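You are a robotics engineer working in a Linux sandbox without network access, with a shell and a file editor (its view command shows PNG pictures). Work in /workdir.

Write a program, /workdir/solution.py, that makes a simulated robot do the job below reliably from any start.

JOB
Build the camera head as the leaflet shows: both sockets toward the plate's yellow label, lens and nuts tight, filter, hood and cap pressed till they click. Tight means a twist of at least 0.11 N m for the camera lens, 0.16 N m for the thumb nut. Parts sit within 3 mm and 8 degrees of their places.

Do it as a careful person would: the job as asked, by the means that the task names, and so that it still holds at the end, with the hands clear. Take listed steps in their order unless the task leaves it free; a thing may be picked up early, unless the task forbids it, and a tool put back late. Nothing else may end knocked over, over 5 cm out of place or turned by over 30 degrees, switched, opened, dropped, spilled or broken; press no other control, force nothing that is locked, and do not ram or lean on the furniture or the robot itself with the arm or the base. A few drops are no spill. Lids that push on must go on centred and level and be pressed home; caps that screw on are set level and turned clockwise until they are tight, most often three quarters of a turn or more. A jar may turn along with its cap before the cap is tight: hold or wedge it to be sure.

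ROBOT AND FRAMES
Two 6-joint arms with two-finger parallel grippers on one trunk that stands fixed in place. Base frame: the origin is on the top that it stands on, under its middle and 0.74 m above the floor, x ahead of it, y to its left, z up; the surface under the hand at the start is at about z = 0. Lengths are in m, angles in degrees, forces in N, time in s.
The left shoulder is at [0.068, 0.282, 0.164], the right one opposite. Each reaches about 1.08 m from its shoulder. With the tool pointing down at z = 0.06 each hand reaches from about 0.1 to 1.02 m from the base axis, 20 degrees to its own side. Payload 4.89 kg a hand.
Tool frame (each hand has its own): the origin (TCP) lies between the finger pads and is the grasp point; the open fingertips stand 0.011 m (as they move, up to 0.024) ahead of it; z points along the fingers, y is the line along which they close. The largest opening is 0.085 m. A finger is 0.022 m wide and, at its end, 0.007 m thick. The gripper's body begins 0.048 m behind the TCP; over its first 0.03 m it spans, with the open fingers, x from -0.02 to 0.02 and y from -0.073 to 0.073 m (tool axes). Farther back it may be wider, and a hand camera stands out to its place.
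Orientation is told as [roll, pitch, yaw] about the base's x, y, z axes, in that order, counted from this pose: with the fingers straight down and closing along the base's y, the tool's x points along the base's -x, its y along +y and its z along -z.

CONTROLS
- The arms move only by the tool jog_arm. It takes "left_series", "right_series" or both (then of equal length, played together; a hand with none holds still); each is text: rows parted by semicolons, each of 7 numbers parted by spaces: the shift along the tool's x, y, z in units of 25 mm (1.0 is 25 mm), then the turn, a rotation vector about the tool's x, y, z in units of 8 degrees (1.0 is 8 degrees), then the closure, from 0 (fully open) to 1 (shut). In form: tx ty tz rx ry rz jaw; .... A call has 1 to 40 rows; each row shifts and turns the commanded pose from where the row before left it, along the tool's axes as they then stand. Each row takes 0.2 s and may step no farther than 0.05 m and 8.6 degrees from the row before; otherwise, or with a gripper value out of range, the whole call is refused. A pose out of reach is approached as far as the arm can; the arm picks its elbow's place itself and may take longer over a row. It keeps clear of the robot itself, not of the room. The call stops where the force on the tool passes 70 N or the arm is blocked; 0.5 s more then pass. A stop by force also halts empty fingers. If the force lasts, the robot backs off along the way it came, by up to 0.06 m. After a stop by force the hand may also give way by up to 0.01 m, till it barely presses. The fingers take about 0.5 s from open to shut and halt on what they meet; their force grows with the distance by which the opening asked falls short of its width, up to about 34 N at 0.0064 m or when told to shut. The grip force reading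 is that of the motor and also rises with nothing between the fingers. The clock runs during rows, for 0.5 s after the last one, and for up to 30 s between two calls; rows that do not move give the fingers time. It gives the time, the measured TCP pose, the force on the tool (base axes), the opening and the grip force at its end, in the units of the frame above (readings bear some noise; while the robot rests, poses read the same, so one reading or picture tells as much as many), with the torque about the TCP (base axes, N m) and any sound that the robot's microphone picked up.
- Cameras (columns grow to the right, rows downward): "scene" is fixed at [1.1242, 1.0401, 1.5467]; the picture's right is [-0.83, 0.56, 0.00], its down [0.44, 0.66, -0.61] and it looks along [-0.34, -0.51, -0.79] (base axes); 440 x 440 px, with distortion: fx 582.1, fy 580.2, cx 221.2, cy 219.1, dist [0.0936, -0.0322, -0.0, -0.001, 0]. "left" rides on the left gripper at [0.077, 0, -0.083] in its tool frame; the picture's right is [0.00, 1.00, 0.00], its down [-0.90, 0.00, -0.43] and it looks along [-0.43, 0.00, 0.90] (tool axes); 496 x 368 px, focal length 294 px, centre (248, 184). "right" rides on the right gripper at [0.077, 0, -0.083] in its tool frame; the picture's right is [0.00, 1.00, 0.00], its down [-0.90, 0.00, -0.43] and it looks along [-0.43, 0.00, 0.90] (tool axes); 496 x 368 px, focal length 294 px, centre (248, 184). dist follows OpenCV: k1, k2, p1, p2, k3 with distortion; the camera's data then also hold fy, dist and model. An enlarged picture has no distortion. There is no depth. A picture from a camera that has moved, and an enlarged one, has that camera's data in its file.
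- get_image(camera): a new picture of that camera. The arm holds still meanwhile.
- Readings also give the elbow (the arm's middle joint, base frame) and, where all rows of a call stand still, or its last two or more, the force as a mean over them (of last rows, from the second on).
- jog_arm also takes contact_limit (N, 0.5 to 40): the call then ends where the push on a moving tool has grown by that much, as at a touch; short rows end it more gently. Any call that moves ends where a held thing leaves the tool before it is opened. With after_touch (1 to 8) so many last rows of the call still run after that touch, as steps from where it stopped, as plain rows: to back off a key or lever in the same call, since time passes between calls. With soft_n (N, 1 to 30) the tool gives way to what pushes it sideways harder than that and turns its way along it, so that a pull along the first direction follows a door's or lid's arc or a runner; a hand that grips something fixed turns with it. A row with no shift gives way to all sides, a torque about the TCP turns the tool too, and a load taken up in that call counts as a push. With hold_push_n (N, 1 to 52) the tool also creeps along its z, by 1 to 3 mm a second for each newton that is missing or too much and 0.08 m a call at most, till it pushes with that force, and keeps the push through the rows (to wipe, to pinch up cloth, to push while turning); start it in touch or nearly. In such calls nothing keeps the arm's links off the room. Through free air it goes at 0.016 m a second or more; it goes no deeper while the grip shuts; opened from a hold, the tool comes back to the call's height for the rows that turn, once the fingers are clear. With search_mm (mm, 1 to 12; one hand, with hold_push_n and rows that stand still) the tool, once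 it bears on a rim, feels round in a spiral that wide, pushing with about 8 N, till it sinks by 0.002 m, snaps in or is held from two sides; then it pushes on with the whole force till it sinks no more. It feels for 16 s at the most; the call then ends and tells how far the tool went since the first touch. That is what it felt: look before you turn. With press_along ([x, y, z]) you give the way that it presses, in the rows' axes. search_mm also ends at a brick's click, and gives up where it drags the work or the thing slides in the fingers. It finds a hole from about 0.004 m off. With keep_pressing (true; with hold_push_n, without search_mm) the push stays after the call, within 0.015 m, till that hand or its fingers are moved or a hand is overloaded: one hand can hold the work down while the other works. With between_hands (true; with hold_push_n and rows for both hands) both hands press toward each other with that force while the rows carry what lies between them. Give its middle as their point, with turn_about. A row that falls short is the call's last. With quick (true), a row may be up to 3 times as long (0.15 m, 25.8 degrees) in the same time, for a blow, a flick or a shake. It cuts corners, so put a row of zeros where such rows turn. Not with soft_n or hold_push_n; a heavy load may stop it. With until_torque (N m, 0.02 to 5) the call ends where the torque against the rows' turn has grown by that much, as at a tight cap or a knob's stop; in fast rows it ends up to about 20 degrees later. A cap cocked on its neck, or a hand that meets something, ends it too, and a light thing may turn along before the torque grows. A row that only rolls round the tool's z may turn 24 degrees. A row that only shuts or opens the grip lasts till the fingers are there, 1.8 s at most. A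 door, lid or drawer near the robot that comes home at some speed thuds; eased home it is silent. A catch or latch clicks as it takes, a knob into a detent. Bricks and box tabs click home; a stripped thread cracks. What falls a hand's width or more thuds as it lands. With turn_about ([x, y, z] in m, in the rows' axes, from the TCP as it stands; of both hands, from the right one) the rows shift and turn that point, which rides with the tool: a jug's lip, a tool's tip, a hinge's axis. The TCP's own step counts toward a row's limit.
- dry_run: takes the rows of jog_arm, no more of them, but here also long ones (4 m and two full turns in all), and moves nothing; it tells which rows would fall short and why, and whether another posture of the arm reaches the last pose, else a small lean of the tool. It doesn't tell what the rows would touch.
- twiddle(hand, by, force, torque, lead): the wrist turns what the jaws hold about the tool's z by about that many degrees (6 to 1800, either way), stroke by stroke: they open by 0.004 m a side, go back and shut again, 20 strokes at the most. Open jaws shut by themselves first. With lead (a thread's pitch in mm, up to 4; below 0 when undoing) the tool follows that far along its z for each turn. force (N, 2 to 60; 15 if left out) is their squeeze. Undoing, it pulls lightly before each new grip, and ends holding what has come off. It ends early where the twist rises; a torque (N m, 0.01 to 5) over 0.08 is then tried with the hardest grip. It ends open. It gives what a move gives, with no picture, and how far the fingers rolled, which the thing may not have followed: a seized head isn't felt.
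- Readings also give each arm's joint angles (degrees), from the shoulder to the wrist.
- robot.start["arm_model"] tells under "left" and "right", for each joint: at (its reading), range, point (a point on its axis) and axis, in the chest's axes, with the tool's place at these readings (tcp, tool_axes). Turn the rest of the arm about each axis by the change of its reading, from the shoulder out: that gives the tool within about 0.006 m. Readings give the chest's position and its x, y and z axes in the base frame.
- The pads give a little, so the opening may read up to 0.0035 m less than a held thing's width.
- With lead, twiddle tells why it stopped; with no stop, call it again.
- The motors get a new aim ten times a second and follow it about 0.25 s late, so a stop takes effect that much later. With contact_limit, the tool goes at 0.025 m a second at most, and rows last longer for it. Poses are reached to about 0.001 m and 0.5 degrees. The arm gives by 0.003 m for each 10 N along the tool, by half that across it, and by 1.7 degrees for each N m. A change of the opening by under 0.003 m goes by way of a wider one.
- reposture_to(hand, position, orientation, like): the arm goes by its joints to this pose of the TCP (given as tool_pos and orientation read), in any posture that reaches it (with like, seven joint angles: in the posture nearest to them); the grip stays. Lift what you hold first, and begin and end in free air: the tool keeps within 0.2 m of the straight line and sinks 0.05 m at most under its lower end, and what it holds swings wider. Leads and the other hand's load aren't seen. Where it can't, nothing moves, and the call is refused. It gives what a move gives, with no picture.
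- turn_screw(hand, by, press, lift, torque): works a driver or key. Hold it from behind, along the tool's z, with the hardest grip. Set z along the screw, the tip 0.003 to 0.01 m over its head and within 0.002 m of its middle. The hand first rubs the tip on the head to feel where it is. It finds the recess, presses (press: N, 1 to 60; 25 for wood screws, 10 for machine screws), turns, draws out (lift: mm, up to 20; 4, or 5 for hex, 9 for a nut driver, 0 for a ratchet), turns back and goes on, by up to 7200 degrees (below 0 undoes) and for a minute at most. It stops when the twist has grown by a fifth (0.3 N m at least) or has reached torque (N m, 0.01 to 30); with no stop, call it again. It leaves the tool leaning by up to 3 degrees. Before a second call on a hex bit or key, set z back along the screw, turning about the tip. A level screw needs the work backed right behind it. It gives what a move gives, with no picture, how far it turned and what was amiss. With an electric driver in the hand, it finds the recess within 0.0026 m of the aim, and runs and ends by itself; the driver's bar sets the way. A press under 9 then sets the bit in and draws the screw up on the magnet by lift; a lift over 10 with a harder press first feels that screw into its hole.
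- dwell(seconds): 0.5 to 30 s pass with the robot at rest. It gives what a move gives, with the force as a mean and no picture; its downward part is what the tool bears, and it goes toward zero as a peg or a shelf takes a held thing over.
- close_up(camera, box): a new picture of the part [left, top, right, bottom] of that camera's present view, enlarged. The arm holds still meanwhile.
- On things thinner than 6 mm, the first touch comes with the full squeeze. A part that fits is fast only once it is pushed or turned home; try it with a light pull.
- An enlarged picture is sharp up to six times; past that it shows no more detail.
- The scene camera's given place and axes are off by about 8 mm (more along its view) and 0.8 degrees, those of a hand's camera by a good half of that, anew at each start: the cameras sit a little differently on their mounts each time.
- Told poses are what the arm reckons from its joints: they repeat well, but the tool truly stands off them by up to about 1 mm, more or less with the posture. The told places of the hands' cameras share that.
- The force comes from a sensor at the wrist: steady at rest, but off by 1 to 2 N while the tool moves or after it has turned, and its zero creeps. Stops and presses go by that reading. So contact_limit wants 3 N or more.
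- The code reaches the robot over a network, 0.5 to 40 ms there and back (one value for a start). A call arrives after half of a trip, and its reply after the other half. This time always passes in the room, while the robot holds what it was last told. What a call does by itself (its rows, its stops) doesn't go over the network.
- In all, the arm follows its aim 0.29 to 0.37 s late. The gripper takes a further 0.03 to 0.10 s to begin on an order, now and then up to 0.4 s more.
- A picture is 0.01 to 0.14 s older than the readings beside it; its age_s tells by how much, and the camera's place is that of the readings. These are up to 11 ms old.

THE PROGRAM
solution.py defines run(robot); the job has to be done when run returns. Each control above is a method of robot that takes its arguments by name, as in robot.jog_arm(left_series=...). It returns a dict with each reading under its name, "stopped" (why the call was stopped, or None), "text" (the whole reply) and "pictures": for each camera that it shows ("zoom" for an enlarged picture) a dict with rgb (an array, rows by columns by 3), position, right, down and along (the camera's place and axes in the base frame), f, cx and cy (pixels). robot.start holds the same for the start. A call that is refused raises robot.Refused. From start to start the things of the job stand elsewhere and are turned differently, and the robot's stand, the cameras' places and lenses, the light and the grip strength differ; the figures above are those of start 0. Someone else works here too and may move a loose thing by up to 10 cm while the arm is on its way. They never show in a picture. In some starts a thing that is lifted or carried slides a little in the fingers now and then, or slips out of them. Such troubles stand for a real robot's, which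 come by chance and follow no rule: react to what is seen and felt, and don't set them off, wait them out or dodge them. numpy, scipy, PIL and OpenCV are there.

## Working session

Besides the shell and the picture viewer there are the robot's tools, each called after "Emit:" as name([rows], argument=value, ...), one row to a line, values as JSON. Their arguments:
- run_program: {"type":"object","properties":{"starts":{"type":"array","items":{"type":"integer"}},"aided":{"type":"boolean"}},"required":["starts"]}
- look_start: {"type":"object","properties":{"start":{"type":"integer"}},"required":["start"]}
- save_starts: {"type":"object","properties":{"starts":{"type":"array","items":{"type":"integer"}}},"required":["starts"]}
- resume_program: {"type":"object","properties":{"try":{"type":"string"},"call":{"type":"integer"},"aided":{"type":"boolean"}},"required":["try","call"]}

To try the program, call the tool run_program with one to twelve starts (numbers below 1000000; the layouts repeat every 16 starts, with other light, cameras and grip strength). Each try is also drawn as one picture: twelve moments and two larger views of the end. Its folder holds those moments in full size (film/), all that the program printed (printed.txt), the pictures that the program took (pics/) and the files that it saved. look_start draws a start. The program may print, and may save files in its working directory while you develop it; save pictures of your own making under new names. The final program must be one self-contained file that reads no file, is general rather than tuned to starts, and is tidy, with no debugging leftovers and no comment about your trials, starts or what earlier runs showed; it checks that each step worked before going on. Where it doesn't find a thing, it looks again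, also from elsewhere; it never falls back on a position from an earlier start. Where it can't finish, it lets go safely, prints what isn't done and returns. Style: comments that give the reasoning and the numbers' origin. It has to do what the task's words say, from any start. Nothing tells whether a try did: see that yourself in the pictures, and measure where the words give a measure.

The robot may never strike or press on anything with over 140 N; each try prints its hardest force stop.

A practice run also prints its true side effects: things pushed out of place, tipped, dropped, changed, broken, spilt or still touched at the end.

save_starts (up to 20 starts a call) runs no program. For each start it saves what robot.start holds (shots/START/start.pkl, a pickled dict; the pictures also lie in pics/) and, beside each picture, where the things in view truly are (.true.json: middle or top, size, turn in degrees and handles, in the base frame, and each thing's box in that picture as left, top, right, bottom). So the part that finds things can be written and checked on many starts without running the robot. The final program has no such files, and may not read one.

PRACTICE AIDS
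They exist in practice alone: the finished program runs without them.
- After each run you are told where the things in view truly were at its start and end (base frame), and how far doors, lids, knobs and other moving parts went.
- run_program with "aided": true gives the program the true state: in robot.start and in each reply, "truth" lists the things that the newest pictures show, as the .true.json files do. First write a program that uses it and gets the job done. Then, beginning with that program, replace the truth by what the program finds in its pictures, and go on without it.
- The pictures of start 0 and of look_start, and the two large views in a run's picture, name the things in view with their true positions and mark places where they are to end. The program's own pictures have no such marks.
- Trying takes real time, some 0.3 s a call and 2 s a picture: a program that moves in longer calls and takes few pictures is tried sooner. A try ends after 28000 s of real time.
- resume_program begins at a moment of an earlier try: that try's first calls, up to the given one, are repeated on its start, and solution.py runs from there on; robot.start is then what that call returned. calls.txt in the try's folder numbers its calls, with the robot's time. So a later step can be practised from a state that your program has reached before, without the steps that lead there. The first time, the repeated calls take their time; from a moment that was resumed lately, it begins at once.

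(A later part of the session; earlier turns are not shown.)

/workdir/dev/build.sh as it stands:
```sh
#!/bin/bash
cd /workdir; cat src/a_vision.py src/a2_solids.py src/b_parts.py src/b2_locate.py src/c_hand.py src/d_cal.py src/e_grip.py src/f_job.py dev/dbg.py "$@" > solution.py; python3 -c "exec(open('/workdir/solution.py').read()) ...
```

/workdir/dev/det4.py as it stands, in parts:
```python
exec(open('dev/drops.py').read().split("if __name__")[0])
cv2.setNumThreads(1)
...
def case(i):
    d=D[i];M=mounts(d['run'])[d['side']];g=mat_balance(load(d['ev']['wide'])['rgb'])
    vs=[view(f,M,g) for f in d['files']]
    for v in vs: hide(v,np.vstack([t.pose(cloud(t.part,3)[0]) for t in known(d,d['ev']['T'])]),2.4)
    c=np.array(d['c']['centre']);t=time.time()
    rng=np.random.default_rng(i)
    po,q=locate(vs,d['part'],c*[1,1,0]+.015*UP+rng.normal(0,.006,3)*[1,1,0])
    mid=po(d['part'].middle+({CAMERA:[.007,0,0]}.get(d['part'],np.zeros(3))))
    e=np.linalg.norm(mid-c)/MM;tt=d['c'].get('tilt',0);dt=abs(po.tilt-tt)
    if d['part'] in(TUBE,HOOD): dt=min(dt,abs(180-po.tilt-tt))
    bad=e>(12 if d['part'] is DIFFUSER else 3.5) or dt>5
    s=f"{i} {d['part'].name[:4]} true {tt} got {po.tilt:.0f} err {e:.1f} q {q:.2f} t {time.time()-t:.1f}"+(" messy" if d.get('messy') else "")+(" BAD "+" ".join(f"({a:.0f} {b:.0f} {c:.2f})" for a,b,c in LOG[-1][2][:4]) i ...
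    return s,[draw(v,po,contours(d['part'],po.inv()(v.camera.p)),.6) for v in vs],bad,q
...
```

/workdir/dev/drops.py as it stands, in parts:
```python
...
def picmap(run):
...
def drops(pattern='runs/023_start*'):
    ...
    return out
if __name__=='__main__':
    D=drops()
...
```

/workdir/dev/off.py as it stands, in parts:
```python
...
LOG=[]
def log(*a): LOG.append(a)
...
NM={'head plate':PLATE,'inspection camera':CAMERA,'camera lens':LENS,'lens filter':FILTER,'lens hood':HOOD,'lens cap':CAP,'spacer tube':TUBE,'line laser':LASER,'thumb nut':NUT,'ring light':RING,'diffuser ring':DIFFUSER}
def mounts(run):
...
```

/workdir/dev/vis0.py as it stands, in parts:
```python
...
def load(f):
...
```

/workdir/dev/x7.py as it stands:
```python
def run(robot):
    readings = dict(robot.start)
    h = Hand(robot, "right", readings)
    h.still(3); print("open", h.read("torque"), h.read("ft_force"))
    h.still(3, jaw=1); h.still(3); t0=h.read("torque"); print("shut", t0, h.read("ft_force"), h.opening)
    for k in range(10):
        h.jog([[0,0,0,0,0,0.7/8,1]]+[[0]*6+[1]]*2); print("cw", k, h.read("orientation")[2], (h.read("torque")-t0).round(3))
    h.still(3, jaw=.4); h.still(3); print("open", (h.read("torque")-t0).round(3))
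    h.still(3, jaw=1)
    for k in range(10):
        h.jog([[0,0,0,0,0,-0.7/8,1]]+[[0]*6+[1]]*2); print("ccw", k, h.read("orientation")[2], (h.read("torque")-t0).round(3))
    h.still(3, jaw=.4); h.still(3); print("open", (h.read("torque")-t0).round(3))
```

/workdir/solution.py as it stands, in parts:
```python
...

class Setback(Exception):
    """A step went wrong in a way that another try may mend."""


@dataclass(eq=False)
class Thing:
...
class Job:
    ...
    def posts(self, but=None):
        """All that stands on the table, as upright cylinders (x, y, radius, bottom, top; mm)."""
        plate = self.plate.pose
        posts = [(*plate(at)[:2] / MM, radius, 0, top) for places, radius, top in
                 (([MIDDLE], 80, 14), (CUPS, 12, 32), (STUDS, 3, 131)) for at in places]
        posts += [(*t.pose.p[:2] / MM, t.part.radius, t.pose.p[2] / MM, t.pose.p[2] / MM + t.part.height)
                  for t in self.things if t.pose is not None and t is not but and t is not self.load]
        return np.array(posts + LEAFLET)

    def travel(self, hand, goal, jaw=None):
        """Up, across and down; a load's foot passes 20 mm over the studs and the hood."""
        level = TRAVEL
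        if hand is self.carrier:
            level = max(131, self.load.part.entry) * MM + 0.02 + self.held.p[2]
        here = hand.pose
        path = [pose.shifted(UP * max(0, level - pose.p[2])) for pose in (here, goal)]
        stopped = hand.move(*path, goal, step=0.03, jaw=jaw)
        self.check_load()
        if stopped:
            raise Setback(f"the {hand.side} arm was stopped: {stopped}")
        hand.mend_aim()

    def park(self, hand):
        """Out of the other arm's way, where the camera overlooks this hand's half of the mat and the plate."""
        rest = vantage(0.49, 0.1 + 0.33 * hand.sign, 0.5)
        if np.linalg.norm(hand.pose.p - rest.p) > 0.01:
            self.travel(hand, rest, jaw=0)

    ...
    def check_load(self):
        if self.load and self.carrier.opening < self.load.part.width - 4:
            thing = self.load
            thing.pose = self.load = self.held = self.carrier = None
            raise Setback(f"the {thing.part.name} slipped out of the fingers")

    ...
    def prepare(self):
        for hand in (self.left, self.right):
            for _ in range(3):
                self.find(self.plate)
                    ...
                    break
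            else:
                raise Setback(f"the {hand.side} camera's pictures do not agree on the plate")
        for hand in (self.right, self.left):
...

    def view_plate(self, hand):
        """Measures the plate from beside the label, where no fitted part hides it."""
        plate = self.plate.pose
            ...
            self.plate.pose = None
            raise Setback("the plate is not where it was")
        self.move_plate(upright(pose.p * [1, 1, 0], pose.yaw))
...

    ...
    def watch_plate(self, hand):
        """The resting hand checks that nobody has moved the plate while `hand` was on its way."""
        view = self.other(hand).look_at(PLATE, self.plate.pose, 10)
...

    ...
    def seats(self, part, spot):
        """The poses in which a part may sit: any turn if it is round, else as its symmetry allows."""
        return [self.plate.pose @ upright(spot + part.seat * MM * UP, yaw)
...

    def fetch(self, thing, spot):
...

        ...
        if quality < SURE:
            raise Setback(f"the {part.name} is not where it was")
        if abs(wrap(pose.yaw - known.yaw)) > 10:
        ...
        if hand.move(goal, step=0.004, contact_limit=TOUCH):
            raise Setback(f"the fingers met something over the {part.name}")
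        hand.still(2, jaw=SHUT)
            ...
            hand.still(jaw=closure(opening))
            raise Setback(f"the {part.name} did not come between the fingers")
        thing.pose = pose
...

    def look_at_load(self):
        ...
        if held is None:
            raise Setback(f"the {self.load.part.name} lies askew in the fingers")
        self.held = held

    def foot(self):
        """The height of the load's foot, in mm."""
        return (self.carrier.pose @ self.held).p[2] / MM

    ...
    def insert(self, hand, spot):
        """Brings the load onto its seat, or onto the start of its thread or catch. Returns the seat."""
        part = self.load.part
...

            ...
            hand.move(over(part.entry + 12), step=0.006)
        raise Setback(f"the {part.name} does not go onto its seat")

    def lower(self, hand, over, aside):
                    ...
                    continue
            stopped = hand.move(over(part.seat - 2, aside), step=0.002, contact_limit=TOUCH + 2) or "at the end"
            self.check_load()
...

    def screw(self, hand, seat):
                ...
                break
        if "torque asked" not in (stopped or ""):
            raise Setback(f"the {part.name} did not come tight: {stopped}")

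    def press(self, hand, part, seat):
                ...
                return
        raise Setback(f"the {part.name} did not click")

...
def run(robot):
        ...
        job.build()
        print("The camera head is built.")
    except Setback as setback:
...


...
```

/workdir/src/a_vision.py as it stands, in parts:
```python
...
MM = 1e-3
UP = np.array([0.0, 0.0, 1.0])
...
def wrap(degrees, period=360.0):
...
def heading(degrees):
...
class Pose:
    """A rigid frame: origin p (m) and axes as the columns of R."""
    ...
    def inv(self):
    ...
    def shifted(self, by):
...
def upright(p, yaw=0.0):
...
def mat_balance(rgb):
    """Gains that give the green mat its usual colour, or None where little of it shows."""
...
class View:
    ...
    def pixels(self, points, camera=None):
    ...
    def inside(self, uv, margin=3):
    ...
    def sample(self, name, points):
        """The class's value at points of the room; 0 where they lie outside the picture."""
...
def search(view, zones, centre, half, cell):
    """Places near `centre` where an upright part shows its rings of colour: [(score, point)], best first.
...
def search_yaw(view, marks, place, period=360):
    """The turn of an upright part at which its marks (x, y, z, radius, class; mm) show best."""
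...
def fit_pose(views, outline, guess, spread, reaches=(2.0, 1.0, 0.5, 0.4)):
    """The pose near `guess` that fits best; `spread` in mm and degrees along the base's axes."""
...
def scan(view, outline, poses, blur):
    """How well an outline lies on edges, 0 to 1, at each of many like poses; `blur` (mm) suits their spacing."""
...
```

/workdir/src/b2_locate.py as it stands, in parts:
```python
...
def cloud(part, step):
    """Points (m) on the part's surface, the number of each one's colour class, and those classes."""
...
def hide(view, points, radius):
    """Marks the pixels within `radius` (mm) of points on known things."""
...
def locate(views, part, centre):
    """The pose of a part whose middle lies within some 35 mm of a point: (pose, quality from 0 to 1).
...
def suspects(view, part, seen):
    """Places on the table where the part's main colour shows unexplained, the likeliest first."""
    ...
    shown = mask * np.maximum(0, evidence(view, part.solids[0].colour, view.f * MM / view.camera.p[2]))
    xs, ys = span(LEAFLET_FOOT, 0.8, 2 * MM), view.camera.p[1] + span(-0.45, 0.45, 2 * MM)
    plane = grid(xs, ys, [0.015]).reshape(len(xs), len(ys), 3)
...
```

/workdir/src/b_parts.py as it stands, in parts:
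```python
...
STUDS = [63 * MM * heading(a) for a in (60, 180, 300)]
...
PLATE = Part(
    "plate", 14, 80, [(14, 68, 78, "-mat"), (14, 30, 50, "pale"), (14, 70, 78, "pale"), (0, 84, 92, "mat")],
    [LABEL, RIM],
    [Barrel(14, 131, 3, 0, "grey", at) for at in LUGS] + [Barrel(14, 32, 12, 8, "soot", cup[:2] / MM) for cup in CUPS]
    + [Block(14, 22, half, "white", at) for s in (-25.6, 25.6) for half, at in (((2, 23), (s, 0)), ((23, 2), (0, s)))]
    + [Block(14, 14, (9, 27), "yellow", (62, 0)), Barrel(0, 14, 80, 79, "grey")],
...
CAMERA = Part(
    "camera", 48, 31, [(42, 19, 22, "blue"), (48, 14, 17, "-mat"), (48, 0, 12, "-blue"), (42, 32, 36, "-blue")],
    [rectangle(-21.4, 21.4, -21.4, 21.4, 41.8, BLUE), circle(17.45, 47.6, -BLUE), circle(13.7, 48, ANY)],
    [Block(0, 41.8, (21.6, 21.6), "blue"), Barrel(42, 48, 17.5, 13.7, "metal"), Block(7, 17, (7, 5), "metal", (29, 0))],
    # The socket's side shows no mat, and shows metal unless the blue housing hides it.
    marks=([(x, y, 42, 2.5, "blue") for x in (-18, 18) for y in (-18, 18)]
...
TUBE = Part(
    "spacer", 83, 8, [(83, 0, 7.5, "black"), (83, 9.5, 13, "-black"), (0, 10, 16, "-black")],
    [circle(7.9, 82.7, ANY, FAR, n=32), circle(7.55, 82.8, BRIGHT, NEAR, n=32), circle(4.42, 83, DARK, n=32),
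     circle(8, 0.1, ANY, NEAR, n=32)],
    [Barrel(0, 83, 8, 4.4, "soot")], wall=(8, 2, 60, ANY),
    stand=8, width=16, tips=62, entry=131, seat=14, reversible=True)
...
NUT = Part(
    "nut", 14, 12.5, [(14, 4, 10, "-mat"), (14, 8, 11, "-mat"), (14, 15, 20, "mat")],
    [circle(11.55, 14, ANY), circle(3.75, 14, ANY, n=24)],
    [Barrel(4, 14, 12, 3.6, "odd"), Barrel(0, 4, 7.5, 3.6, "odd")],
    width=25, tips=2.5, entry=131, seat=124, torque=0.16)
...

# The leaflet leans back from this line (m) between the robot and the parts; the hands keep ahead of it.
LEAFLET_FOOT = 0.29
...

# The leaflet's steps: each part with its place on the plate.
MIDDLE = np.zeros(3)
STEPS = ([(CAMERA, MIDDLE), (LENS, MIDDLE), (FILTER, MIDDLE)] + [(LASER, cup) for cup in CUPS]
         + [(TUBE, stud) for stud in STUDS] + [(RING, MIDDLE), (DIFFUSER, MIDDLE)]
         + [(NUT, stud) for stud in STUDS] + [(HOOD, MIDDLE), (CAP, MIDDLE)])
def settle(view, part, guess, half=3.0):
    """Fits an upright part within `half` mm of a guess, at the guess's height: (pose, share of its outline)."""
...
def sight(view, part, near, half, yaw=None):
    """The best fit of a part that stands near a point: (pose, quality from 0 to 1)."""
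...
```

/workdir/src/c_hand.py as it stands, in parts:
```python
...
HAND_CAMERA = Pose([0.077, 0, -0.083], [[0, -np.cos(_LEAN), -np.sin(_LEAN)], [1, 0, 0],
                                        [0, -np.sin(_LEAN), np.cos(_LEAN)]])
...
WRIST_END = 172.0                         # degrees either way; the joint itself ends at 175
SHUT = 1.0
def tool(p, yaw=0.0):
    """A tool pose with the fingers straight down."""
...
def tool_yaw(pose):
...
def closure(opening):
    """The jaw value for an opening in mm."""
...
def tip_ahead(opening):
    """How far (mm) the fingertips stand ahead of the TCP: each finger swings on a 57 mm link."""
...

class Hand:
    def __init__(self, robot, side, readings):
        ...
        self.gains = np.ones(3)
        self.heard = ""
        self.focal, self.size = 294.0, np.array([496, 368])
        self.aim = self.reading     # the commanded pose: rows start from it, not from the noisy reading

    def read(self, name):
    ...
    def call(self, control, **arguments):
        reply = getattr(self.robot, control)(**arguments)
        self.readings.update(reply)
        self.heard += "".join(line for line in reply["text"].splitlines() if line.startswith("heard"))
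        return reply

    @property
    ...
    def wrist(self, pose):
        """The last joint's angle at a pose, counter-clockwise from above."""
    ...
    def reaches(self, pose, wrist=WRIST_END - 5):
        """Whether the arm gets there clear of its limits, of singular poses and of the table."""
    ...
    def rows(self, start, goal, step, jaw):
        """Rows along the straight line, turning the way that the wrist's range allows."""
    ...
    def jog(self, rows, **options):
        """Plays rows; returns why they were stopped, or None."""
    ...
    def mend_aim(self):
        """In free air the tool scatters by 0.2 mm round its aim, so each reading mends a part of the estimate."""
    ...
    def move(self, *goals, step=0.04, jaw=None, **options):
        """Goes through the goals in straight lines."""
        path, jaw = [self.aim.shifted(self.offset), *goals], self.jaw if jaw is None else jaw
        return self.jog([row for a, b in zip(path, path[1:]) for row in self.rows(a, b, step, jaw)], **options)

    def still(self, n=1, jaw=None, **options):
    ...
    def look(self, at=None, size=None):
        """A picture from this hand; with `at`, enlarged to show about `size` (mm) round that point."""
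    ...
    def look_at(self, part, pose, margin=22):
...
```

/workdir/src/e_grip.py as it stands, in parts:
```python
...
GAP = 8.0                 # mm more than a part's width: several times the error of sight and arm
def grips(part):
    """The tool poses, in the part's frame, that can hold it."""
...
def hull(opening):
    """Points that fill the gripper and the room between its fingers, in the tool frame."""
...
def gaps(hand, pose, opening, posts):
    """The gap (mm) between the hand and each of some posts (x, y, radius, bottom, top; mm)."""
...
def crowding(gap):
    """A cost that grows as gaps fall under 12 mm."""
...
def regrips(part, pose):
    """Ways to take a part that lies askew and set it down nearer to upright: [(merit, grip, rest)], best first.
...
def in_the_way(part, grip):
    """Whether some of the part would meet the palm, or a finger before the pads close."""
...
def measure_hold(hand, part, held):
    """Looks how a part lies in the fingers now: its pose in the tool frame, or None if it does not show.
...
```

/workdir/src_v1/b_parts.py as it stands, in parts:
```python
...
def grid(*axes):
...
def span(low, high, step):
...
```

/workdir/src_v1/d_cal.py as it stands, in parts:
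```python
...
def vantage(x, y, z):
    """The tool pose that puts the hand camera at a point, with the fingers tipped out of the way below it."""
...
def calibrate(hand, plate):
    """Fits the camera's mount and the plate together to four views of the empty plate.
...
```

View /workdir/dev/m.png

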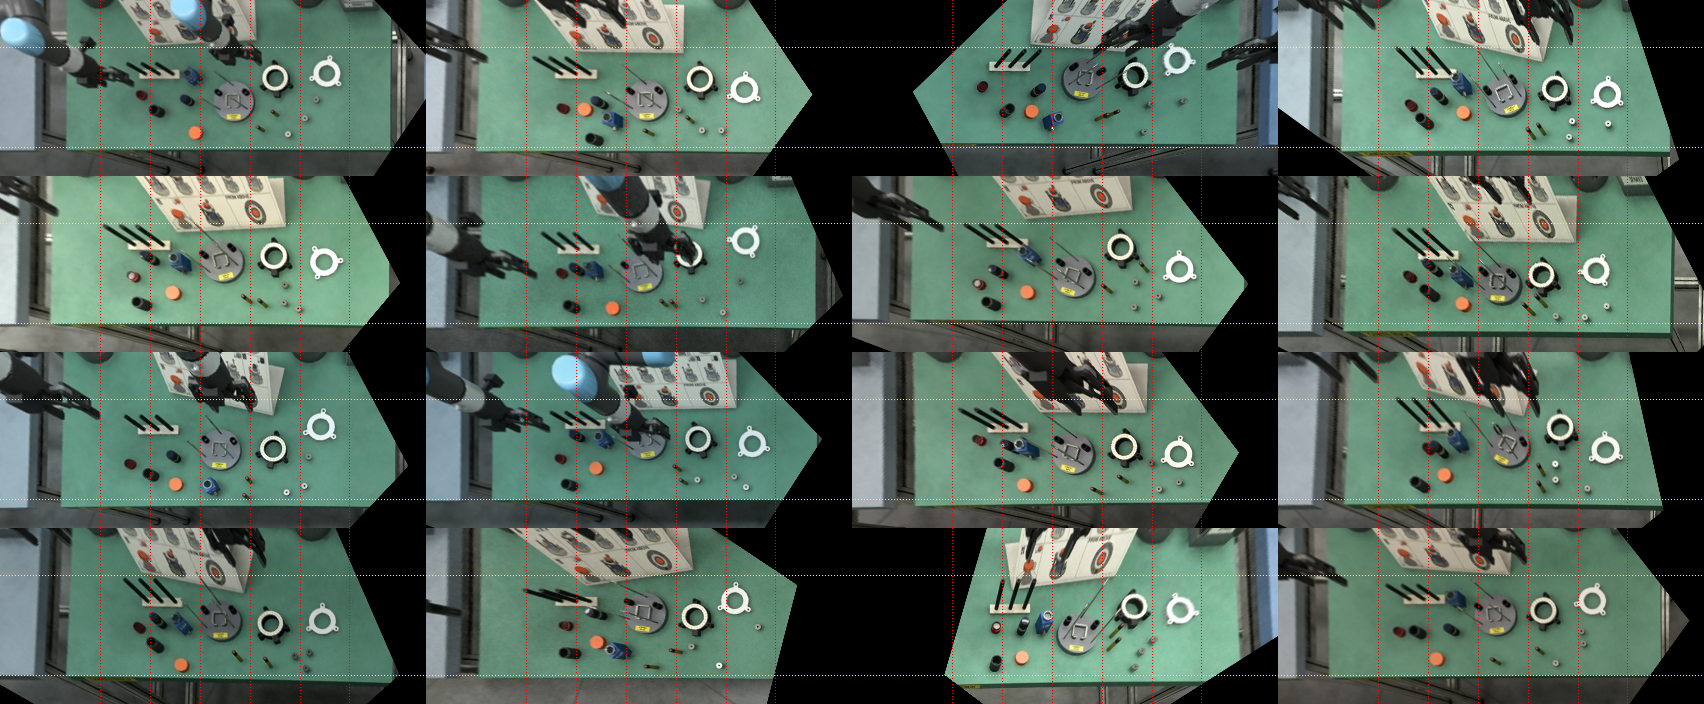

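```bash
cd /workdir && python3 - <<'E'
def sub(f,a,b):
    s=open(f).read(); assert s.count(a)==1,(f,a,s.count(a)); open(f,'w').write(s.replace(a,b))
f='src/b_parts.py'
s=open(f).read(); a=s.index('# The leaflet leans back'); b=s.index("# The leaflet's steps"); open(f,'w').write(s[:a]+s[b:])
f='src/b2_locate.py'
sub(f,'span(LEAFLET_FOOT, 0.8, 2 * MM)','span(0.25, 0.8, 2 * MM)')
f='src/c_hand.py'
sub(f,'''        reply = getattr(self.robot, control)(**arguments)
''','''        try:
            reply = getattr(self.robot, control)(**arguments)
        except self.robot.Refused as refusal:
            raise Setback(f"{control} was refused: {refusal}") from refusal
''')
sub(f,'''class Hand:''','''class Setback(Exception):
    """A step went wrong in a way that another try may mend."""


class Hand:''')
sub(f,'''        self.heard = ""
''','''        self.heard = ""
        self.overview = None        # a wide view of its half of the mat
''')
sub(f,'''        """Goes through the goals in straight lines."""
        path, jaw = [self.aim.shifted(self.offset), *goals], self.jaw if jaw is None else jaw
        return self.jog([row for a, b in zip(path, path[1:]) for row in self.rows(a, b, step, jaw)], **options)''',
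'''        """Goes through the goals in straight lines; the fingers go to `jaw` once the first goal is passed."""
        path, jaws = [self.aim.shifted(self.offset), *goals], [self.jaw] + [self.jaw if jaw is None else jaw] * len(goals)
        return self.jog([row for a, b, jaw in zip(path, goals, jaws) for row in self.rows(a, b, step, jaw)], **options)''')
E
cat > src/f_job.py <<'E'


# ---------------------------------------------------------------- the bench

SURE = 0.6                # quality of a sighting: true parts reach 0.7 or more, look-alikes about 0.5
TOUCH = 5.0               # N: clear of the sensor's 2 N, and half of what pushes a part through the fingers
TRAVEL = 0.2              # m: at this height the empty fingers pass 30 mm over the finished head
BETWEEN = 0.1             # m: the y that parts the two hands' halves of the mat
FENCE = span(-0.24, 0.48, 0.04)       # m: the leaflet stands somewhere across these y, and leans back


@dataclass(eq=False)
class Thing:
    part: Part
    pose: Pose = None         # where it stands upright; None while that is unknown
    seen: np.ndarray = None   # where it was when it got lost
    fitted: bool = False

    def lose(self, where):
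        self.pose, self.seen = None, where


class Bench:
    """What is known of the table, and how the hands get about on it, look round and carry things."""

    def __init__(self, robot):
        readings = dict(robot.start)
        self.left, self.right = Hand(robot, "left", readings), Hand(robot, "right", readings)
        self.plate = Thing(PLATE)
        self.things = [Thing(part) for part, _ in STEPS]
        self.fence = np.full(len(FENCE), 0.28)           # how far forward the leaflet's foot may be
        self.rack = []                                   # as posts
        self.surveyor = None                             # the hand that measured the plate last
        self.load = self.held = self.carrier = None      # the thing in a hand, its pose there, that hand
        self.failed = []                                 # tool poses at which a grip came to nothing

    # ------------------------------------------------------------ getting about

    def known(self, but=None):
        return [t for t in (self.plate, *self.things) if t.pose is not None and t not in (but, self.load)]

    def posts(self, but=None):
        """All that stands on the table, as upright cylinders (x, y, radius, bottom, top; mm)."""
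        posts = [(x, y, solid.radius, z + solid.z0, z + solid.z1) for thing in self.known(but)
                 for solid in thing.part.solids if solid.z1 > solid.z0
                 for x, y, z in [thing.pose(np.r_[solid.at, 0] * MM) / MM]]
        leaflet = [(x - 25 - back, y, 28, 0, top) for x, y in zip(self.fence / MM, FENCE / MM)
                   for back, top in ((0, 80), (20, 160), (40, 300))]
        return np.array(posts + self.rack + leaflet)

    def other(self, hand):
        return self.right if hand is self.left else self.left

    def nearer(self, place):
        return self.left if place[1] > BETWEEN else self.right

    def travel(self, hand, goal, jaw=None):
        """Up, across and down; a load passes 20 mm over the studs and the hood."""
        level, here = TRAVEL, hand.pose
        if hand is self.carrier:
            points = self.held(cloud(self.load.part, 3)[0])
            level = (max(131, self.load.part.entry) + 20) * MM - min((points @ pose.R[2]).min() for pose in (here, goal))
            level = max(level, 0.17)
        path = [pose.shifted(UP * max(0, level - pose.p[2])) for pose in (here, goal)]
        stopped = hand.move(*path, goal, step=0.03, jaw=jaw)
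        self.check_load()
        if stopped:
            raise Setback(f"the {hand.side} arm was stopped: {stopped}")
        hand.mend_aim()

    def park(self, hand):
        """Out of the other arm's way, where the camera overlooks this hand's half of the mat and the plate."""
        rest = vantage(0.49, BETWEEN + 0.33 * hand.sign, 0.5)
        if np.linalg.norm(hand.pose.p - rest.p) > 0.01:
            self.travel(hand, rest, jaw=0)

    def use(self, hand):
        self.park(self.other(hand))
        return hand

    def overlooks(self, first):
        """Takes the hands in turn to one place after another, and yields each with a wide view from there."""
        for x, aside, z in ((0.49, 0.33, 0.5), (0.6, 0.12, 0.42), (0.42, 0.2, 0.42), (0.42, 0.48, 0.42)):
            for hand in (first, self.other(first)):
                self.travel(self.use(hand), vantage(x, BETWEEN + aside * hand.sign, z), jaw=0)
                yield hand, hand.look()

    # ------------------------------------------------------------ the first look round

    def prepare(self):
        self.find_plate()
        for hand in (self.left, self.right):
            for _ in range(3):
                self.travel(self.use(hand), tool(self.plate.pose.p + [0, 0.07 * hand.sign, TRAVEL]), jaw=0)
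                plate = calibrate(hand, self.plate.pose)
                if plate is not None:
                    break
                self.find_plate()
            else:
                raise Setback(f"the {hand.side} camera's pictures do not agree on the plate")
            self.plate.pose = plate
        for hand in (self.right, self.left):
            self.park(hand)
            hand.overview = hand.look()
            self.spot_parts(hand, hand.overview)
        for hand in (self.right, self.left):
            self.spot_leaflet(hand.overview)
        tubes = sorted((t.pose.p[:2] / MM for t in self.known() if t.part is TUBE), key=lambda place: place[1])
        if tubes:       # their rack is a bar 36 mm wide with a short peg for each
            self.rack = ([(*place, 3.5, 0, 32) for place in tubes]
                         + [(*(tubes[0] + t * (tubes[-1] - tubes[0])), 20, 0, TUBE.stand) for t in span(-0.1, 1.1, 0.1)])

    def spot_parts(self, hand, view):
        """Seeks the parts that stand upright in a wide view, and proves each in a close one."""
        # The nuts have no colour to tell them by, so they come last, when all else is accounted for.
        for part in sorted({part for part, _ in STEPS}, key=lambda part: (part is NUT, -part.radius, part.name)):
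            lost = [t for t in self.things if t.part is part and t.pose is None]
            under = view.camera.p * [1, 1, 0] + part.stand * MM * UP
            around = np.array([(part.radius + 25) * MM * heading(a) for a in range(0, 360, 10)])
            tries = len(lost) + 2
            for score, place in search(view, part.zones, under, (0.25, 0.4), max(1, part.radius / 25) * MM):
                free = all(np.linalg.norm((t.pose.p - place)[:2]) / MM > 0.7 * t.part.radius + part.radius
                           for t in self.known())
                on_mat = view.sample("mat", place * [1, 1, 0] + around).mean() > 0.35
                if lost and tries and score > 0.55 and free and on_mat:
                    tries -= 1
                    pose, quality = sight(hand.look_at(part, upright(place), 40), part, place, 0.015)
                    log("spot", part.name, score, pose, quality)
                    if quality > SURE:
                        lost.pop(0).pose = pose

    def spot_leaflet(self, view):
        """Moves the fence forward wherever something unknown covers the mat at the near edge of the view."""
        self.hide_things(view, self.known())
        for i, y in enumerate(FENCE):
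            places = grid(span(0.28, 0.38, 0.005), [y], [0])
            places = places[view.inside(view.pixels(places))]
            covered = places[np.cumprod(view.sample("mat", places) < 0.5) > 0] if len(places) else []
            if len(covered) and covered[0, 0] < 0.31:
                beside = slice(max(0, i - 1), i + 2)
                self.fence[beside] = np.maximum(self.fence[beside], covered[-1, 0] + 0.005)
        log("fence", self.fence / MM)

    # ------------------------------------------------------------ the plate

    def find_plate(self):
        for hand, view in self.overlooks(self.right):
            for _, place in search(view, PLATE.zones, view.camera.p * [1, 1, 0], (0.25, 0.4), 3 * MM)[:2]:
                pose, quality = sight(hand.look_at(PLATE, upright(place), 40), PLATE, place, 0.015)
                log("find plate", pose, quality)
                if quality > 0.45:
                    return self.move_plate(pose)
        raise Setback("the plate is nowhere to be seen")

    def move_plate(self, pose):
        pose = upright(pose.p * [1, 1, 0], pose.yaw)
        for thing in self.things:
            if thing.fitted:
                thing.pose = pose @ self.plate.pose.inv() @ thing.pose
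        self.plate.pose = pose

    def view_plate(self, hand):
        """Measures the plate from beside the label, where no fitted part hides it."""
        for _ in range(3):
            plate = self.plate.pose
            self.travel(self.use(hand), tool(plate([0.06, 0, TRAVEL + 0.02]), plate.yaw - 90 * hand.sign), jaw=0)
            pose, share = settle(hand.look_at(PLATE, plate, 10), PLATE, plate, 4.5)
            log("plate", pose, share)
            if share > 0.35:      # the finished head leaves half of the outline in sight
                self.surveyor = hand
                return self.move_plate(pose)
            self.find_plate()
        raise Setback("the plate cannot be measured")

    def watch_plate(self, hand):
        """The resting hand checks that nobody has moved the plate while `hand` was on its way."""
        view = self.other(hand).look_at(PLATE, self.plate.pose, 10)
        pose, share = settle(view, PLATE, self.plate.pose)
        log("watch", pose, share)
        if share < 0.12 or np.linalg.norm(pose.p - self.plate.pose.p) > 5 * MM:
            self.surveyor = None
            raise Setback("the plate is not where it was")

    # ------------------------------------------------------------ lost parts

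    def hide_things(self, view, things):
        hide(view, np.vstack([thing.pose(cloud(thing.part, 3)[0]) for thing in things]), 2.4)

    def mask(self, view, things):
        """The view with these things, the leaflet and the hand's own fingers left out."""
        self.hide_things(view, things)
        y, z = grid(span(FENCE[0], FENCE[-1], 0.01), span(0, 0.25, 0.01)).T
        hide(view, np.column_stack([np.interp(y, FENCE, self.fence) - 0.008 - 0.3 * z, y, z]), 8)
        fingers = hull(85)[(np.abs(hull(85)[:, 1]) > 0.04) & (hull(85)[:, 2] > -0.05)]
        hide(view, (view.told @ HAND_CAMERA.inv())(fingers), 6)
        return view

    def examine(self, part, place):
        """Looks at a place from three sides for a part in any pose: (pose, quality)."""
        hand, posts = self.use(self.nearer(place)), self.posts()
        inward = (self.plate.pose.p - place) * [1, 1, 0]
        poses = [tool(place - back * heading(yaw) + UP * (TRAVEL - place[2] / 2), yaw)
                 for yaw in range(0, 360, 15) for back in (0.07, 0, -0.07)]
        poses = [pose for pose in poses if hand.reaches(pose) and gaps(hand, pose, 85, posts).min() > 12]

        def merit(pose):
            """Far from the eyes already chosen, but not where the head may block the view."""
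            eye = pose(HAND_CAMERA.p)
            across = max(0, (eye - place) @ inward / (inward @ inward + 1e-6)) * (np.linalg.norm(inward) < 0.13)
            return min(np.linalg.norm(eye - other) for other in eyes) - 0.1 * across

        eyes, chosen, views = [place + 0.27 * UP], [], []
        while poses and len(chosen) < 3:
            chosen.append(max(poses, key=merit))
            eyes = [pose(HAND_CAMERA.p) for pose in chosen]
        # On top of the head the part is seen against the fitted ones, so only its own kind is masked there.
        things = [t for t in self.known() if place[2] < 0.05 or t.part is part or t is self.plate]
        for pose in sorted(chosen, key=hand.wrist):
            self.travel(hand, pose, jaw=0)
            views.append(self.mask(hand.look(place, part.size + 60), things))
        found = locate(views, part, place) if views else (None, 0)
        log("examine", part.name, place / MM, *found)
        return found

    def find(self, thing):
        """The pose of a lost thing, however it lies."""
        part, seen = thing.part, self.plate.pose.p if thing.seen is None else thing.seen
        best, tried = (None, SURE - 0.1), []
        for n, (_, view) in enumerate(self.overlooks(self.nearer(seen))):
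            places = suspects(self.mask(view, self.known()), part, seen)
            if n == 1 and self.things[0].fitted:      # it may also have come to rest on the head
                top = max(t.pose.p[2] + t.part.height * MM for t in self.things if t.fitted)
                places += [self.plate.pose(at + top * UP) for at in [MIDDLE] + [0.75 * stud for stud in STUDS]]
            for place in places:
                if all(np.linalg.norm(place - other) > 0.015 for other in tried):
                    tried.append(place)
                    best = max(best, self.examine(part, place), key=lambda found: found[1])
                    if best[1] > SURE + 0.05:
                        return best[0]
            if n % 2 and best[0] is not None:
                return best[0]
        raise Setback(f"the {part.name} is nowhere to be seen")

    def stand_up(self, thing):
        """Finds a lost thing and handles it until it stands upright where the fingers can take it."""
        part, pose = thing.part, self.find(thing)
        for _ in range(5):
            hand, posts = self.nearer(pose.p), self.posts()
            stand = min((0, part.stand), key=lambda z: abs(pose.p[2] / MM - z))
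            standing = upright(pose.p * [1, 1, 0] + stand * MM * UP, pose.yaw)
            if (pose.tilt < 5 and np.linalg.norm(standing.p - pose.p) < 3 * MM and
                    any(gaps(hand, standing @ grip, part.width + GAP, posts).min() > 5 for grip in grips(part))):
                thing.pose = standing
                return
            thing.lose(pose(part.middle))
            self.regrip(thing, pose)
            pose, quality = self.examine(part, thing.seen)
            if quality < SURE - 0.1:
                pose = self.find(thing)
        raise Setback(f"the {part.name} will not stand upright")

    def way_in(self, hand, goal, opening, posts):
        """The direction from which the fingers can come to a pose, and the gaps on that way; or None."""
        if not hand.reaches(goal, 160) or any(np.allclose(goal.R, other.R, atol=0.3) and
                                              np.allclose(goal.p, other.p, atol=0.01) for other in self.failed):
            return None
        near = gaps(hand, goal, opening, posts)
        solid = posts * [1, 1, 1, 0, 1]       # what overhangs is in the way from above
        for back in (UP, -goal.R[:, 2]) if near.min() > 1 else ():
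            gap = np.minimum(near, gaps(hand, goal.shifted(0.05 * (back if back is not UP else MIDDLE)), opening, solid))
            if gap.min() > 1:
                return back, gap

    def regrip(self, thing, pose):
        """Takes a thing that lies askew or hemmed in and sets it on the open mat, as near upright as may be."""
        part, posts, plan = thing.part, self.posts(), (-np.inf,)
        opening = part.width + GAP + 2
        hands = [hand for hand in (self.left, self.right) if (pose.p[1] - BETWEEN) * hand.sign > -0.08]
        for merit, grip, rest in regrips(part, pose):
            if merit < plan[0]:
                break
            for hand in hands if not in_the_way(part, grip) else ():
                way = self.way_in(hand, pose @ grip, opening, posts)
                if way and merit - crowding(way[1]) > plan[0] and (room := self.room(hand, part, rest, grip, pose.p)):
                    plan = merit - crowding(way[1]), hand, grip, way[0], room
        if len(plan) == 1:
            raise Setback(f"the fingers cannot get at the {part.name}")
        _, hand, grip, back, room = plan
        goal = pose @ grip
        log("regrip", part.name, plan[0], hand.side, "lean", 180 - goal.tilt, 180 - room.tilt, "tilt", pose.tilt, (room @ grip.inv()).tilt, "room", room.p / MM, "wrist", hand.wrist(goal), hand.wrist(room))
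        self.failed.append(goal)
        self.travel(self.use(hand), goal.shifted(0.06 * back), jaw=closure(opening))
        if hand.move(goal, step=0.004, contact_limit=TOUCH):      # at the very end this is the table
            hand.move(hand.pose.shifted(MM * back))
        taken = np.linalg.norm(hand.pose.p - goal.p) < 5 * MM
        if taken:
            hand.still(2, jaw=SHUT)
            taken = abs(hand.opening - part.width) < 4
        if taken:
            self.load, self.held, self.carrier = thing, Pose(R=grip.R.T) @ Pose(-grip.p), hand
            caught = hand.move(goal.shifted(0.06 * back), step=0.006, contact_limit=12)
            self.check_load()
            if not caught:
                self.failed.pop()
                return self.put_down(room)
            hand.move(goal, step=0.004, contact_limit=TOUCH)
            self.let_go()
        hand.still(jaw=closure(opening))
        hand.move(goal.shifted(0.06 * back), step=0.02)
        raise Setback(f"the {part.name} could not be taken up")

    # ------------------------------------------------------------ carrying

    def check_load(self):
        thing, hand = self.load, self.carrier
        if thing and hand.opening < thing.part.width - 4:
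            hand.still(3)
            if hand.opening > 3:
                raise Setback(f"the {thing.part.name} has swung round in the fingers")
            thing.lose(hand.pose.p)
            self.load = self.held = self.carrier = None
            raise Setback(f"the {thing.part.name} slipped out of the fingers")

    def let_go(self):
        # Inside the ring light there is room for only 5 mm before the finger meets the filter.
        hand, thing = self.carrier, self.load
        thing.lose((hand.pose @ self.held)(thing.part.middle))
        self.load = self.held = self.carrier = None
        hand.still(jaw=closure(thing.part.width + (4 if thing.part.by_wall else GAP)))

    def rise(self, hand):
        hand.move(hand.pose.shifted(max(0.02, TRAVEL - hand.pose.p[2]) * UP), step=0.02)

    def room(self, hand, part, rest, grip, near):
        """A tool pose that sets a part down as `rest` on bare mat, far from other things and the edge; or None."""
        posts, view = self.posts(), hand.overview
        spots = grid(span(0.38, 0.58, 0.025), BETWEEN + hand.sign * span(0.1, 0.6, 0.025), [0])
        around = spots[:, None] + [r * heading(a) for r in (0.03, 0.06, 0.09) for a in range(0, 360, 30)]
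        uv = view.pixels(around)
        bare = np.maximum(view.sample("mat", around), (np.abs(uv - view.centre) < view.centre).all(-1) & ~view.inside(uv))
        free = (np.linalg.norm(spots[:, None, :2] / MM - posts[:, :2], axis=2) - posts[:, 2]).min(1) - part.size / 2
        merit = np.minimum(free, 110) - 50 * np.linalg.norm(spots - near, axis=1) - 500 * (1 - bare.mean(1))
        for spot in spots[np.argsort(-merit)[:8]]:
            poses = [upright(spot, yaw) @ Pose(-rest(part.middle) * [1, 1, 0]) @ rest @ grip for yaw in range(0, 360, 15)]
            # With the wrist a quarter turn round, the next grip is in its range from either side.
            for pose in sorted(poses, key=lambda pose: abs(abs(hand.wrist(pose)) - 70)):
                if hand.reaches(pose, 150) and gaps(hand, pose, part.width + GAP, posts).min() > 10:
                    return pose

    def put_down(self, goal):
        """Sets the load on the mat by touch, with the tool at about this pose."""
        hand = self.carrier
        self.travel(hand, goal.shifted(0.03 * UP))
        hand.move(goal.shifted(-0.008 * UP), step=0.002, contact_limit=TOUCH - 1)
        self.let_go()
        self.rise(hand)

    def unload(self):
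        """Sets the load down as it hangs."""
        hand, part = self.carrier, self.load.part
        R = (hand.pose @ self.held).R
        rest = Pose(-UP * (cloud(part, 3)[0] @ R[2]).min(), R)
        room = self.room(hand, part, rest, self.held.inv(), hand.pose.p)
        if room is None:
            raise Setback(f"there is no room to set the {part.name} down")
        self.put_down(room)


# ---------------------------------------------------------------- the job

PITCH = 1.0               # mm a turn, of both threads
TRIES = 6                 # for each step


class Job(Bench):
    def seats(self, part, spot):
        """The poses in which a part may sit: any turn if it is round, else as its symmetry allows."""
        return [self.plate.pose @ upright(spot + part.seat * MM * UP, yaw)
                for yaw in np.arange(0, 360, part.period if part.marks else 5)]

    def ease(self, hand, pose, part, posts):
        """How good a tool pose is: room round the hand counts most, then the shorter turn of the wrist."""
        if not hand.reaches(pose):
            return -np.inf
        return -crowding(gaps(hand, pose, part.width + GAP, posts)) - abs(hand.wrist(pose) - hand.wrist(hand.pose)) / 200

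    def posts_round(self, spot):
        """The posts but for those on a seat's own axis, which pass between the fingers."""
        posts = self.posts()
        return posts[np.linalg.norm(posts[:, :2] - self.plate.pose(spot)[:2] / MM, axis=1) > 5]

    def fetch(self, thing, spot):
        """Takes an upright thing in the grip that suits both where it stands and where it goes."""
        part = thing.part
        hand = self.use(self.nearer(thing.pose.p))
        if hand is not self.surveyor:       # the two arms' frames differ by up to 1 mm, more than some seats allow
            self.view_plate(hand)
        opening, posts = part.width + GAP, self.posts(but=thing)

        def merit(grip):
            ease = self.ease(hand, thing.pose @ grip, part, posts)
            if part.marks:      # its turn in the fingers decides how the hand must stand over the plate
                ease += max(self.ease(hand, seat @ grip, part, self.posts_round(spot)) for seat in self.seats(part, spot))
            return ease

        grip, known = max(grips(part), key=merit), thing.pose
        log("fetch", part.name, thing.pose, "yaw", tool_yaw(thing.pose @ grip), "merit", merit(grip), "clear", gaps(hand, thing.pose @ grip, opening, posts).min())
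        self.travel(hand, (known @ grip).shifted(0.06 * UP), jaw=closure(opening))
        thing.lose(known.p)
        pose, quality = sight(hand.look_at(part, known), part, known.p, 0.01, known.yaw if part.by_wall else None)
        log("sight", pose, quality)
        if quality < SURE - 0.1:
            raise Setback(f"the {part.name} is not where it was")
        if part.marks and abs(wrap(pose.yaw - known.yaw)) > 45:
            thing.pose = pose
            raise Setback(f"the {part.name} is turned otherwise than it seemed from afar")
        goal = pose @ grip if part.marks else upright(pose.p, known.yaw) @ grip
        hand.move(goal.shifted((part.height - part.tips + 12) * MM * UP), step=0.02)
        if hand.move(goal, step=0.004, contact_limit=TOUCH):
            raise Setback(f"the fingers met something over the {part.name}")
        hand.still(2, jaw=SHUT)
        pose, share = settle(hand.look_at(part, pose), part, pose)
        log("gripped", pose, share)
        if abs(hand.opening - part.width) > 3 or share < 0.25:
            hand.still(jaw=closure(opening))
            raise Setback(f"the {part.name} did not come between the fingers")
        self.load, self.held, self.carrier = thing, hand.pose.inv() @ pose, hand
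        return hand

    def look_at_load(self):
        self.check_load()
        held = measure_hold(self.carrier, self.load.part, self.held)
        if held is None:
            raise Setback(f"the {self.load.part.name} lies askew in the fingers")
        self.held = held

    def foot(self):
        """The height of the load's foot, in mm."""
        return (self.carrier.pose @ self.held).p[2] / MM

    def insert(self, hand, spot):
        """Brings the load onto its seat, or onto the start of its thread or catch. Returns the seat."""
        part, posts = self.load.part, self.posts_round(spot)

        def merit(seat):
            pose = seat @ self.held.inv()
            if part.torque:     # the first stroke must be long enough to catch the thread
                return -abs(hand.wrist(pose) - (WRIST_END - 15))
            return self.ease(hand, pose, part, posts)

        seat = max(self.seats(part, spot), key=merit)
        log("insert", part.name, seat, "yaw", tool_yaw(seat @ self.held.inv()), "merit", merit(seat), "clear", gaps(hand, seat @ self.held.inv(), part.width + GAP, posts).min())

        def over(foot, aside=MIDDLE):
            return (seat @ self.held.inv()).shifted((foot - part.seat) * MM * UP + aside)

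        self.travel(hand, over(max(131, part.entry) + 20))
        self.watch_plate(hand)
        hand.move(over(part.entry + 18), step=0.02)
        # Should it land on the rim, it tries the aim once more and then six places 1.2 mm round it.
        for aside in [MIDDLE, MIDDLE] + [1.2 * MM * heading(a) for a in (0, 180, 60, 240, 120, 300)]:
            self.look_at_load()
            hand.mend_aim()
            hand.move(over(part.entry + 5, aside), step=0.004)
            if self.lower(hand, over, aside):
                return seat
            hand.move(over(part.entry + 12), step=0.006)
        self.surveyor = None
        raise Setback(f"the {part.name} does not go onto its seat")

    def lower(self, hand, over, aside):
        """Lowers the load by touch; tells whether it went in."""
        part = self.load.part
        hand.heard = ""
        past_rim = max(part.seat - 2, part.entry - 8)
        stopped = hand.move(over(past_rim, aside), step=0.002, contact_limit=TOUCH)
        self.check_load()
        log("lower", self.foot())
        if part.torque:
            self.look_at_load()
            return bool(stopped) and self.foot() < part.entry + 2
        if part.rim:
            if "snap" not in hand.heard:
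                hand.move(over(part.seat - 4, aside), step=0.002, contact_limit=9)
            self.check_load()
            log("pressed", self.foot(), hand.heard)
            return "snap" in hand.heard or self.foot() < min(part.entry - 3, part.seat + 4.5)
        # Once past the rim the seat guides it; the hand yields to a sideways push by the arm's 0.15 mm a newton.
        for _ in range(4):
            if stopped:
                if self.foot() > part.seat + 1.5:
                    self.look_at_load()
                if self.foot() < part.seat + 1.5:
                    return True
                if self.foot() > part.entry - 2:
                    return False
                aside = aside + 0.15 * MM * hand.read("ft_force") * [1, 1, 0]
            if self.foot() > part.seat + 12:
                stopped = hand.move(over(part.seat + 6, aside), step=0.005, contact_limit=TOUCH + 2)
                if stopped:
                    continue
            stopped = hand.move(over(part.seat - 2, aside), step=0.002, contact_limit=TOUCH + 2) or "at the end"
            self.check_load()
            log("lowered", self.foot())
        return self.foot() < part.seat + 3

    def start_thread(self, hand, seat):
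        """Catches the thread with one long stroke round the part's own axis, pressing about 2 N."""
        start, axis = hand.aim.shifted(hand.offset), Pose(seat.p)
        stroke = hand.wrist(start) + WRIST_END - 10
        hand.move(*[(axis @ upright(MIDDLE, -a) @ axis.inv() @ start).shifted(-(0.6 + PITCH * a / 360) * MM * UP)
                    for a in np.linspace(0, stroke, int(stroke / 7.8) + 2)[1:]])
        self.check_load()

    def tighten(self, hand, part, foot):
        """Lets twiddle run a part down whose foot is at a point on its thread, and pull it tight."""
        goal = tool(foot + (part.tips + tip_ahead(part.width)) * MM * UP, tool_yaw(hand.pose))
        if hand.move(goal, step=0.004, contact_limit=2 * TOUCH):
            raise Setback(f"the fingers met something over the {part.name}")
        for _ in range(3):
            # A third more than asked allows for the sensor.
            stopped = hand.call("twiddle", hand=hand.side, by=1200, force=20, torque=1.33 * part.torque, lead=PITCH)["stopped"]
            hand.jaw, hand.aim = closure(hand.opening), hand.reading
            if stopped:
                break
        if "torque asked" not in (stopped or ""):
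            raise Setback(f"the {part.name} did not come tight: {stopped}")

    def press(self, hand, part, seat):
        """Presses on the part's rim with both fingertips until it clicks, or is felt to be home already."""
        pose = tool(seat.p + (part.height + tip_ahead(part.rim)) * MM * UP, tool_yaw(hand.pose))
        hand.move(pose.shifted(0.02 * UP), step=0.02)
        hand.still(jaw=closure(part.rim))
        hand.move(pose.shifted(0.008 * UP), step=0.006)
        for force in (12, 25, 38):
            hand.move(pose.shifted(-(1 + 0.3 * force) * MM * UP), step=0.002, contact_limit=force)
            log("press", force, (hand.pose.p - pose.p) / MM, hand.heard)
            if "snap" in hand.heard:
                return
        if hand.pose.p[2] - pose.p[2] > 1.2 * MM:
            raise Setback(f"the {part.name} did not click")

    def sitting(self, hand, part, spot):
        """Looks whether a part sits on its seat's axis, at whatever height: its pose, or None."""
        self.view_plate(hand)
        seat = self.seats(part, spot)[0]
        view = hand.look_at(part, seat)
        poses = [seat.shifted(z * MM * UP) for z in span(-3, 20, 0.5)]
        guess = poses[scan(view, part.outline, poses, 0.5).argmax()]
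        pose, share = fit_pose([view], part.outline, guess, (0.4, 0.4, 2, 0.3, 0.3, 2 if part.marks else 0.01), (1, 0.5, 0.4))
        if part is CAMERA:      # its outline is square; only the socket tells its turn
            pose = upright(pose.p, search_yaw(view, part.marks, pose.p))
        log("sitting", part.name, (pose.p - seat.p) / MM, wrap(pose.yaw - seat.yaw), share)
        return pose if share > 0.4 and np.linalg.norm((pose.p - seat.p)[:2]) < 2.5 * MM else None

    def fit(self, thing, spot):
        """One try at a step; it takes the thing up from wherever the last try left it."""
        part, hand, pose = thing.part, self.surveyor or self.right, None
        if thing.pose is None and thing.seen is not None and np.linalg.norm((thing.seen - self.plate.pose(spot))[:2]) < 0.06:
            pose = self.sitting(hand, part, spot)
        if pose is None:
            if thing.pose is None:
                self.stand_up(thing)
            hand = self.fetch(thing, spot)
            pose = self.insert(hand, spot)
            if part.torque:
                self.start_thread(hand, pose)
                pose = pose.shifted((min(self.foot(), part.entry - 1) - part.seat) * MM * UP)
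            self.let_go()
        elif part.torque or part.rim:
            grip = max(grips(part), key=lambda grip: self.ease(hand, pose @ grip, part, self.posts_round(spot)))
            self.travel(hand, (pose @ grip).shifted(0.04 * UP), jaw=closure(part.width + GAP))
            hand.heard = ""
        if part.torque:
            self.tighten(hand, part, pose.p)
        if part.rim and "snap" not in hand.heard:
            self.press(hand, part, self.seats(part, spot)[0])
        self.rise(hand)
        pose = self.sitting(hand, part, spot)
        seat = self.seats(part, spot)[0]
        if pose is None:
            raise Setback(f"the {part.name} is not on its seat")
        if abs(pose.p[2] - seat.p[2]) > 2.5 * MM or part.marks and abs(wrap(pose.yaw - seat.yaw)) > 20:
            thing.pose = None if part.torque or part.rim else pose      # a loose part is lifted and set anew
            raise Setback(f"the {part.name} does not sit right")
        thing.pose, thing.fitted = seat, True

    def clear_hands(self):
        """Sets down what is held and takes both hands away; a slip on the way only empties the hand sooner."""
        for _ in range(3):
            try:
                if self.load:
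                    self.unload()
                for hand in sorted((self.left, self.right), key=lambda hand: hand.pose.p[2]):
                    self.park(hand)
                return
            except Setback as setback:
                print(f"While clearing the hands, {setback}.")

    def build(self):
        self.prepare()
        for number, (thing, (_, spot)) in enumerate(zip(self.things, STEPS), 1):
            for _ in range(TRIES):
                try:
                    self.fit(thing, spot)
                    break
                except Setback as setback:
                    log("SETBACK", setback)
                    print(f"Step {number}: {setback}.")
                    self.clear_hands()
            else:
                raise Setback(f"step {number} failed {TRIES} times")


def run(robot):
    job = Job(robot)
    try:
        job.build()
        print("The camera head is built.")
    except Setback as setback:
        print(f"Gave up: {setback}. Not fitted: {', '.join(t.part.name for t in job.things if not t.fitted)}.")
    job.clear_hands()
E
cat > dev/t4.py <<'E'
exec(open('dev/drops.py').read().split("if __name__")[0])
exec(open('src/d_cal.py').read()+open('src/f_job.py').read())
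import pickle
from types import SimpleNamespace as NS
cv2.setNumThreads(1)
D=drops()
st=pickle.load(open(sorted(glob.glob('shots/*/start.pkl'))[0],'rb'))
class Stop(Exception): pass
def bench(d):
    b=Job(NS(start=st)); M=mounts(d['run'])
    idx,pics=picmap(d['run'])
    for t in d['ev']['T']:
        if t['name'] not in NM or t.get('tilt',0)>3 or (t['name']==d['c']['name'] and np.linalg.norm(np.subtract(t['centre'],d['c']['centre']))<.011): continue
        po=foot(t);p=NM[t['name']]
        if p is PLATE: b.plate.pose=po; continue
        po.p[2]=t['centre'][2]-p.height/2*MM
        [x for x in b.things if x.part is p and x.pose is None][0].pose=po
    b.rack=[(400,y,3.5,0,32) for y in(-225,-170,-115)]+[(400,y,20,0,8) for y in range(-236,-103,11)]
    return b,M
def case(i):
    d=D[i];b,M=bench(d);part=d['part'];c=np.array(d['c']['centre'])
    if b.plate.pose is None: return f"{i} noplate"
    w=view(d['ev']['wide'],M[d['ev']['side']]);b.spot_leaflet(w)
    b.left.overview=b.right.overview=w
    S=suspects(b.mask(view(d['ev']['wide'],M[d['ev']['side']]),b.known()),part,np.array(d['ev']['at']))
    e=[round(np.linalg.norm((s-c)[:2])/MM) for s in S]
    s=f"{i} {part.name[:4]} {d['c'].get('tilt',0)} susp {e}"
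    if len(sys.argv)>1 and sys.argv[1]=='s': return s if not e or e[0]>25 else None
    g=mat_balance(load(d['ev']['wide'])['rgb'])
    po,q=locate([b.mask(view(f,M[d['side']],g),b.known()) for f in d['files']],part,c*[1,1,0]+.015*UP)
    s+=f" got {po.tilt:.0f} q {q:.2f} err {np.linalg.norm(po(part.middle)-c)/MM:.0f}"
    def stop(*a,**k): raise Stop
    b.travel=stop;t=time.time()
    try: b.regrip(Thing(part),po)
    except Stop: a=LOG[-1]; s+=f" plan {a[2]:.0f} lean {a[5]:.0f} {a[6]:.0f} -> {a[9]:.0f} at {a[11].round()[:2]}"
    except Setback as x: s+=" NOPLAN"
    return s+f" t {time.time()-t:.1f}"
from multiprocessing import Pool
sel=range(len(D)) if sys.argv[1]=='s' else [int(a) for a in sys.argv[1:]] if sys.argv[1]!='a' else [i for i,d in enumerate(D) if d['c'].get('tilt',0)>3]
for r in Pool(2).map(case,sel,1):
    if r: print(r)
E
export OMP_NUM_THREADS=1 OPENBLAS_NUM_THREADS=1; time python3 dev/t4.py s 2>&1 | tail -40 | tr '\n' ';'
```

```text
6 spac 90 susp [97, 99, 9];8 nut 0 susp [157, 4, 176];19 came 0 susp [];22 nut 42 susp [55, 108, 158];23 ring 0 susp [40];26 spac 90 susp [105, 11, 201];30 diff 11 susp [270, 20, 378];36 ring 0 susp [28, 263];38 spac 0 susp [174, 16, 142];45 cap 0 susp [];47 came 90 susp [];48 lase 0 susp [49, 4];49 spac 180 susp [181, 161, 3];50 nut 90 susp [97, 126, 56];51 lens 0 susp [97, 106, 3];54 nut 0 susp [97, 1, 76];59 spac 90 susp [72, 17, 352];63 came 90 susp [];65 ring 0 susp [31];66 spac 90 susp [60, 115, 136];67 spac 99 susp [144, 190, 126];71 nut 0 susp [31, 8, 191];78 lens 180 susp [68, 74, 47];79 ring 17 susp [26];87 ring 0 susp [28];88 lase 90 susp [69, 12];89 spac 0 susp [137, 154, 10];90 diff 0 susp [208, 8, 316];99 ring 0 susp [28];100 diff 13 susp [217, 22, 320];103 spac 90 susp [140, 5, 250];105 nut 180 susp [169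, 197, 151];107 lens 90 susp [65, 1, 197];108 spac 90 susp [69, 27, 136];
real	0m23.142s
user	0m42.509s
sys	0m1.599s
```

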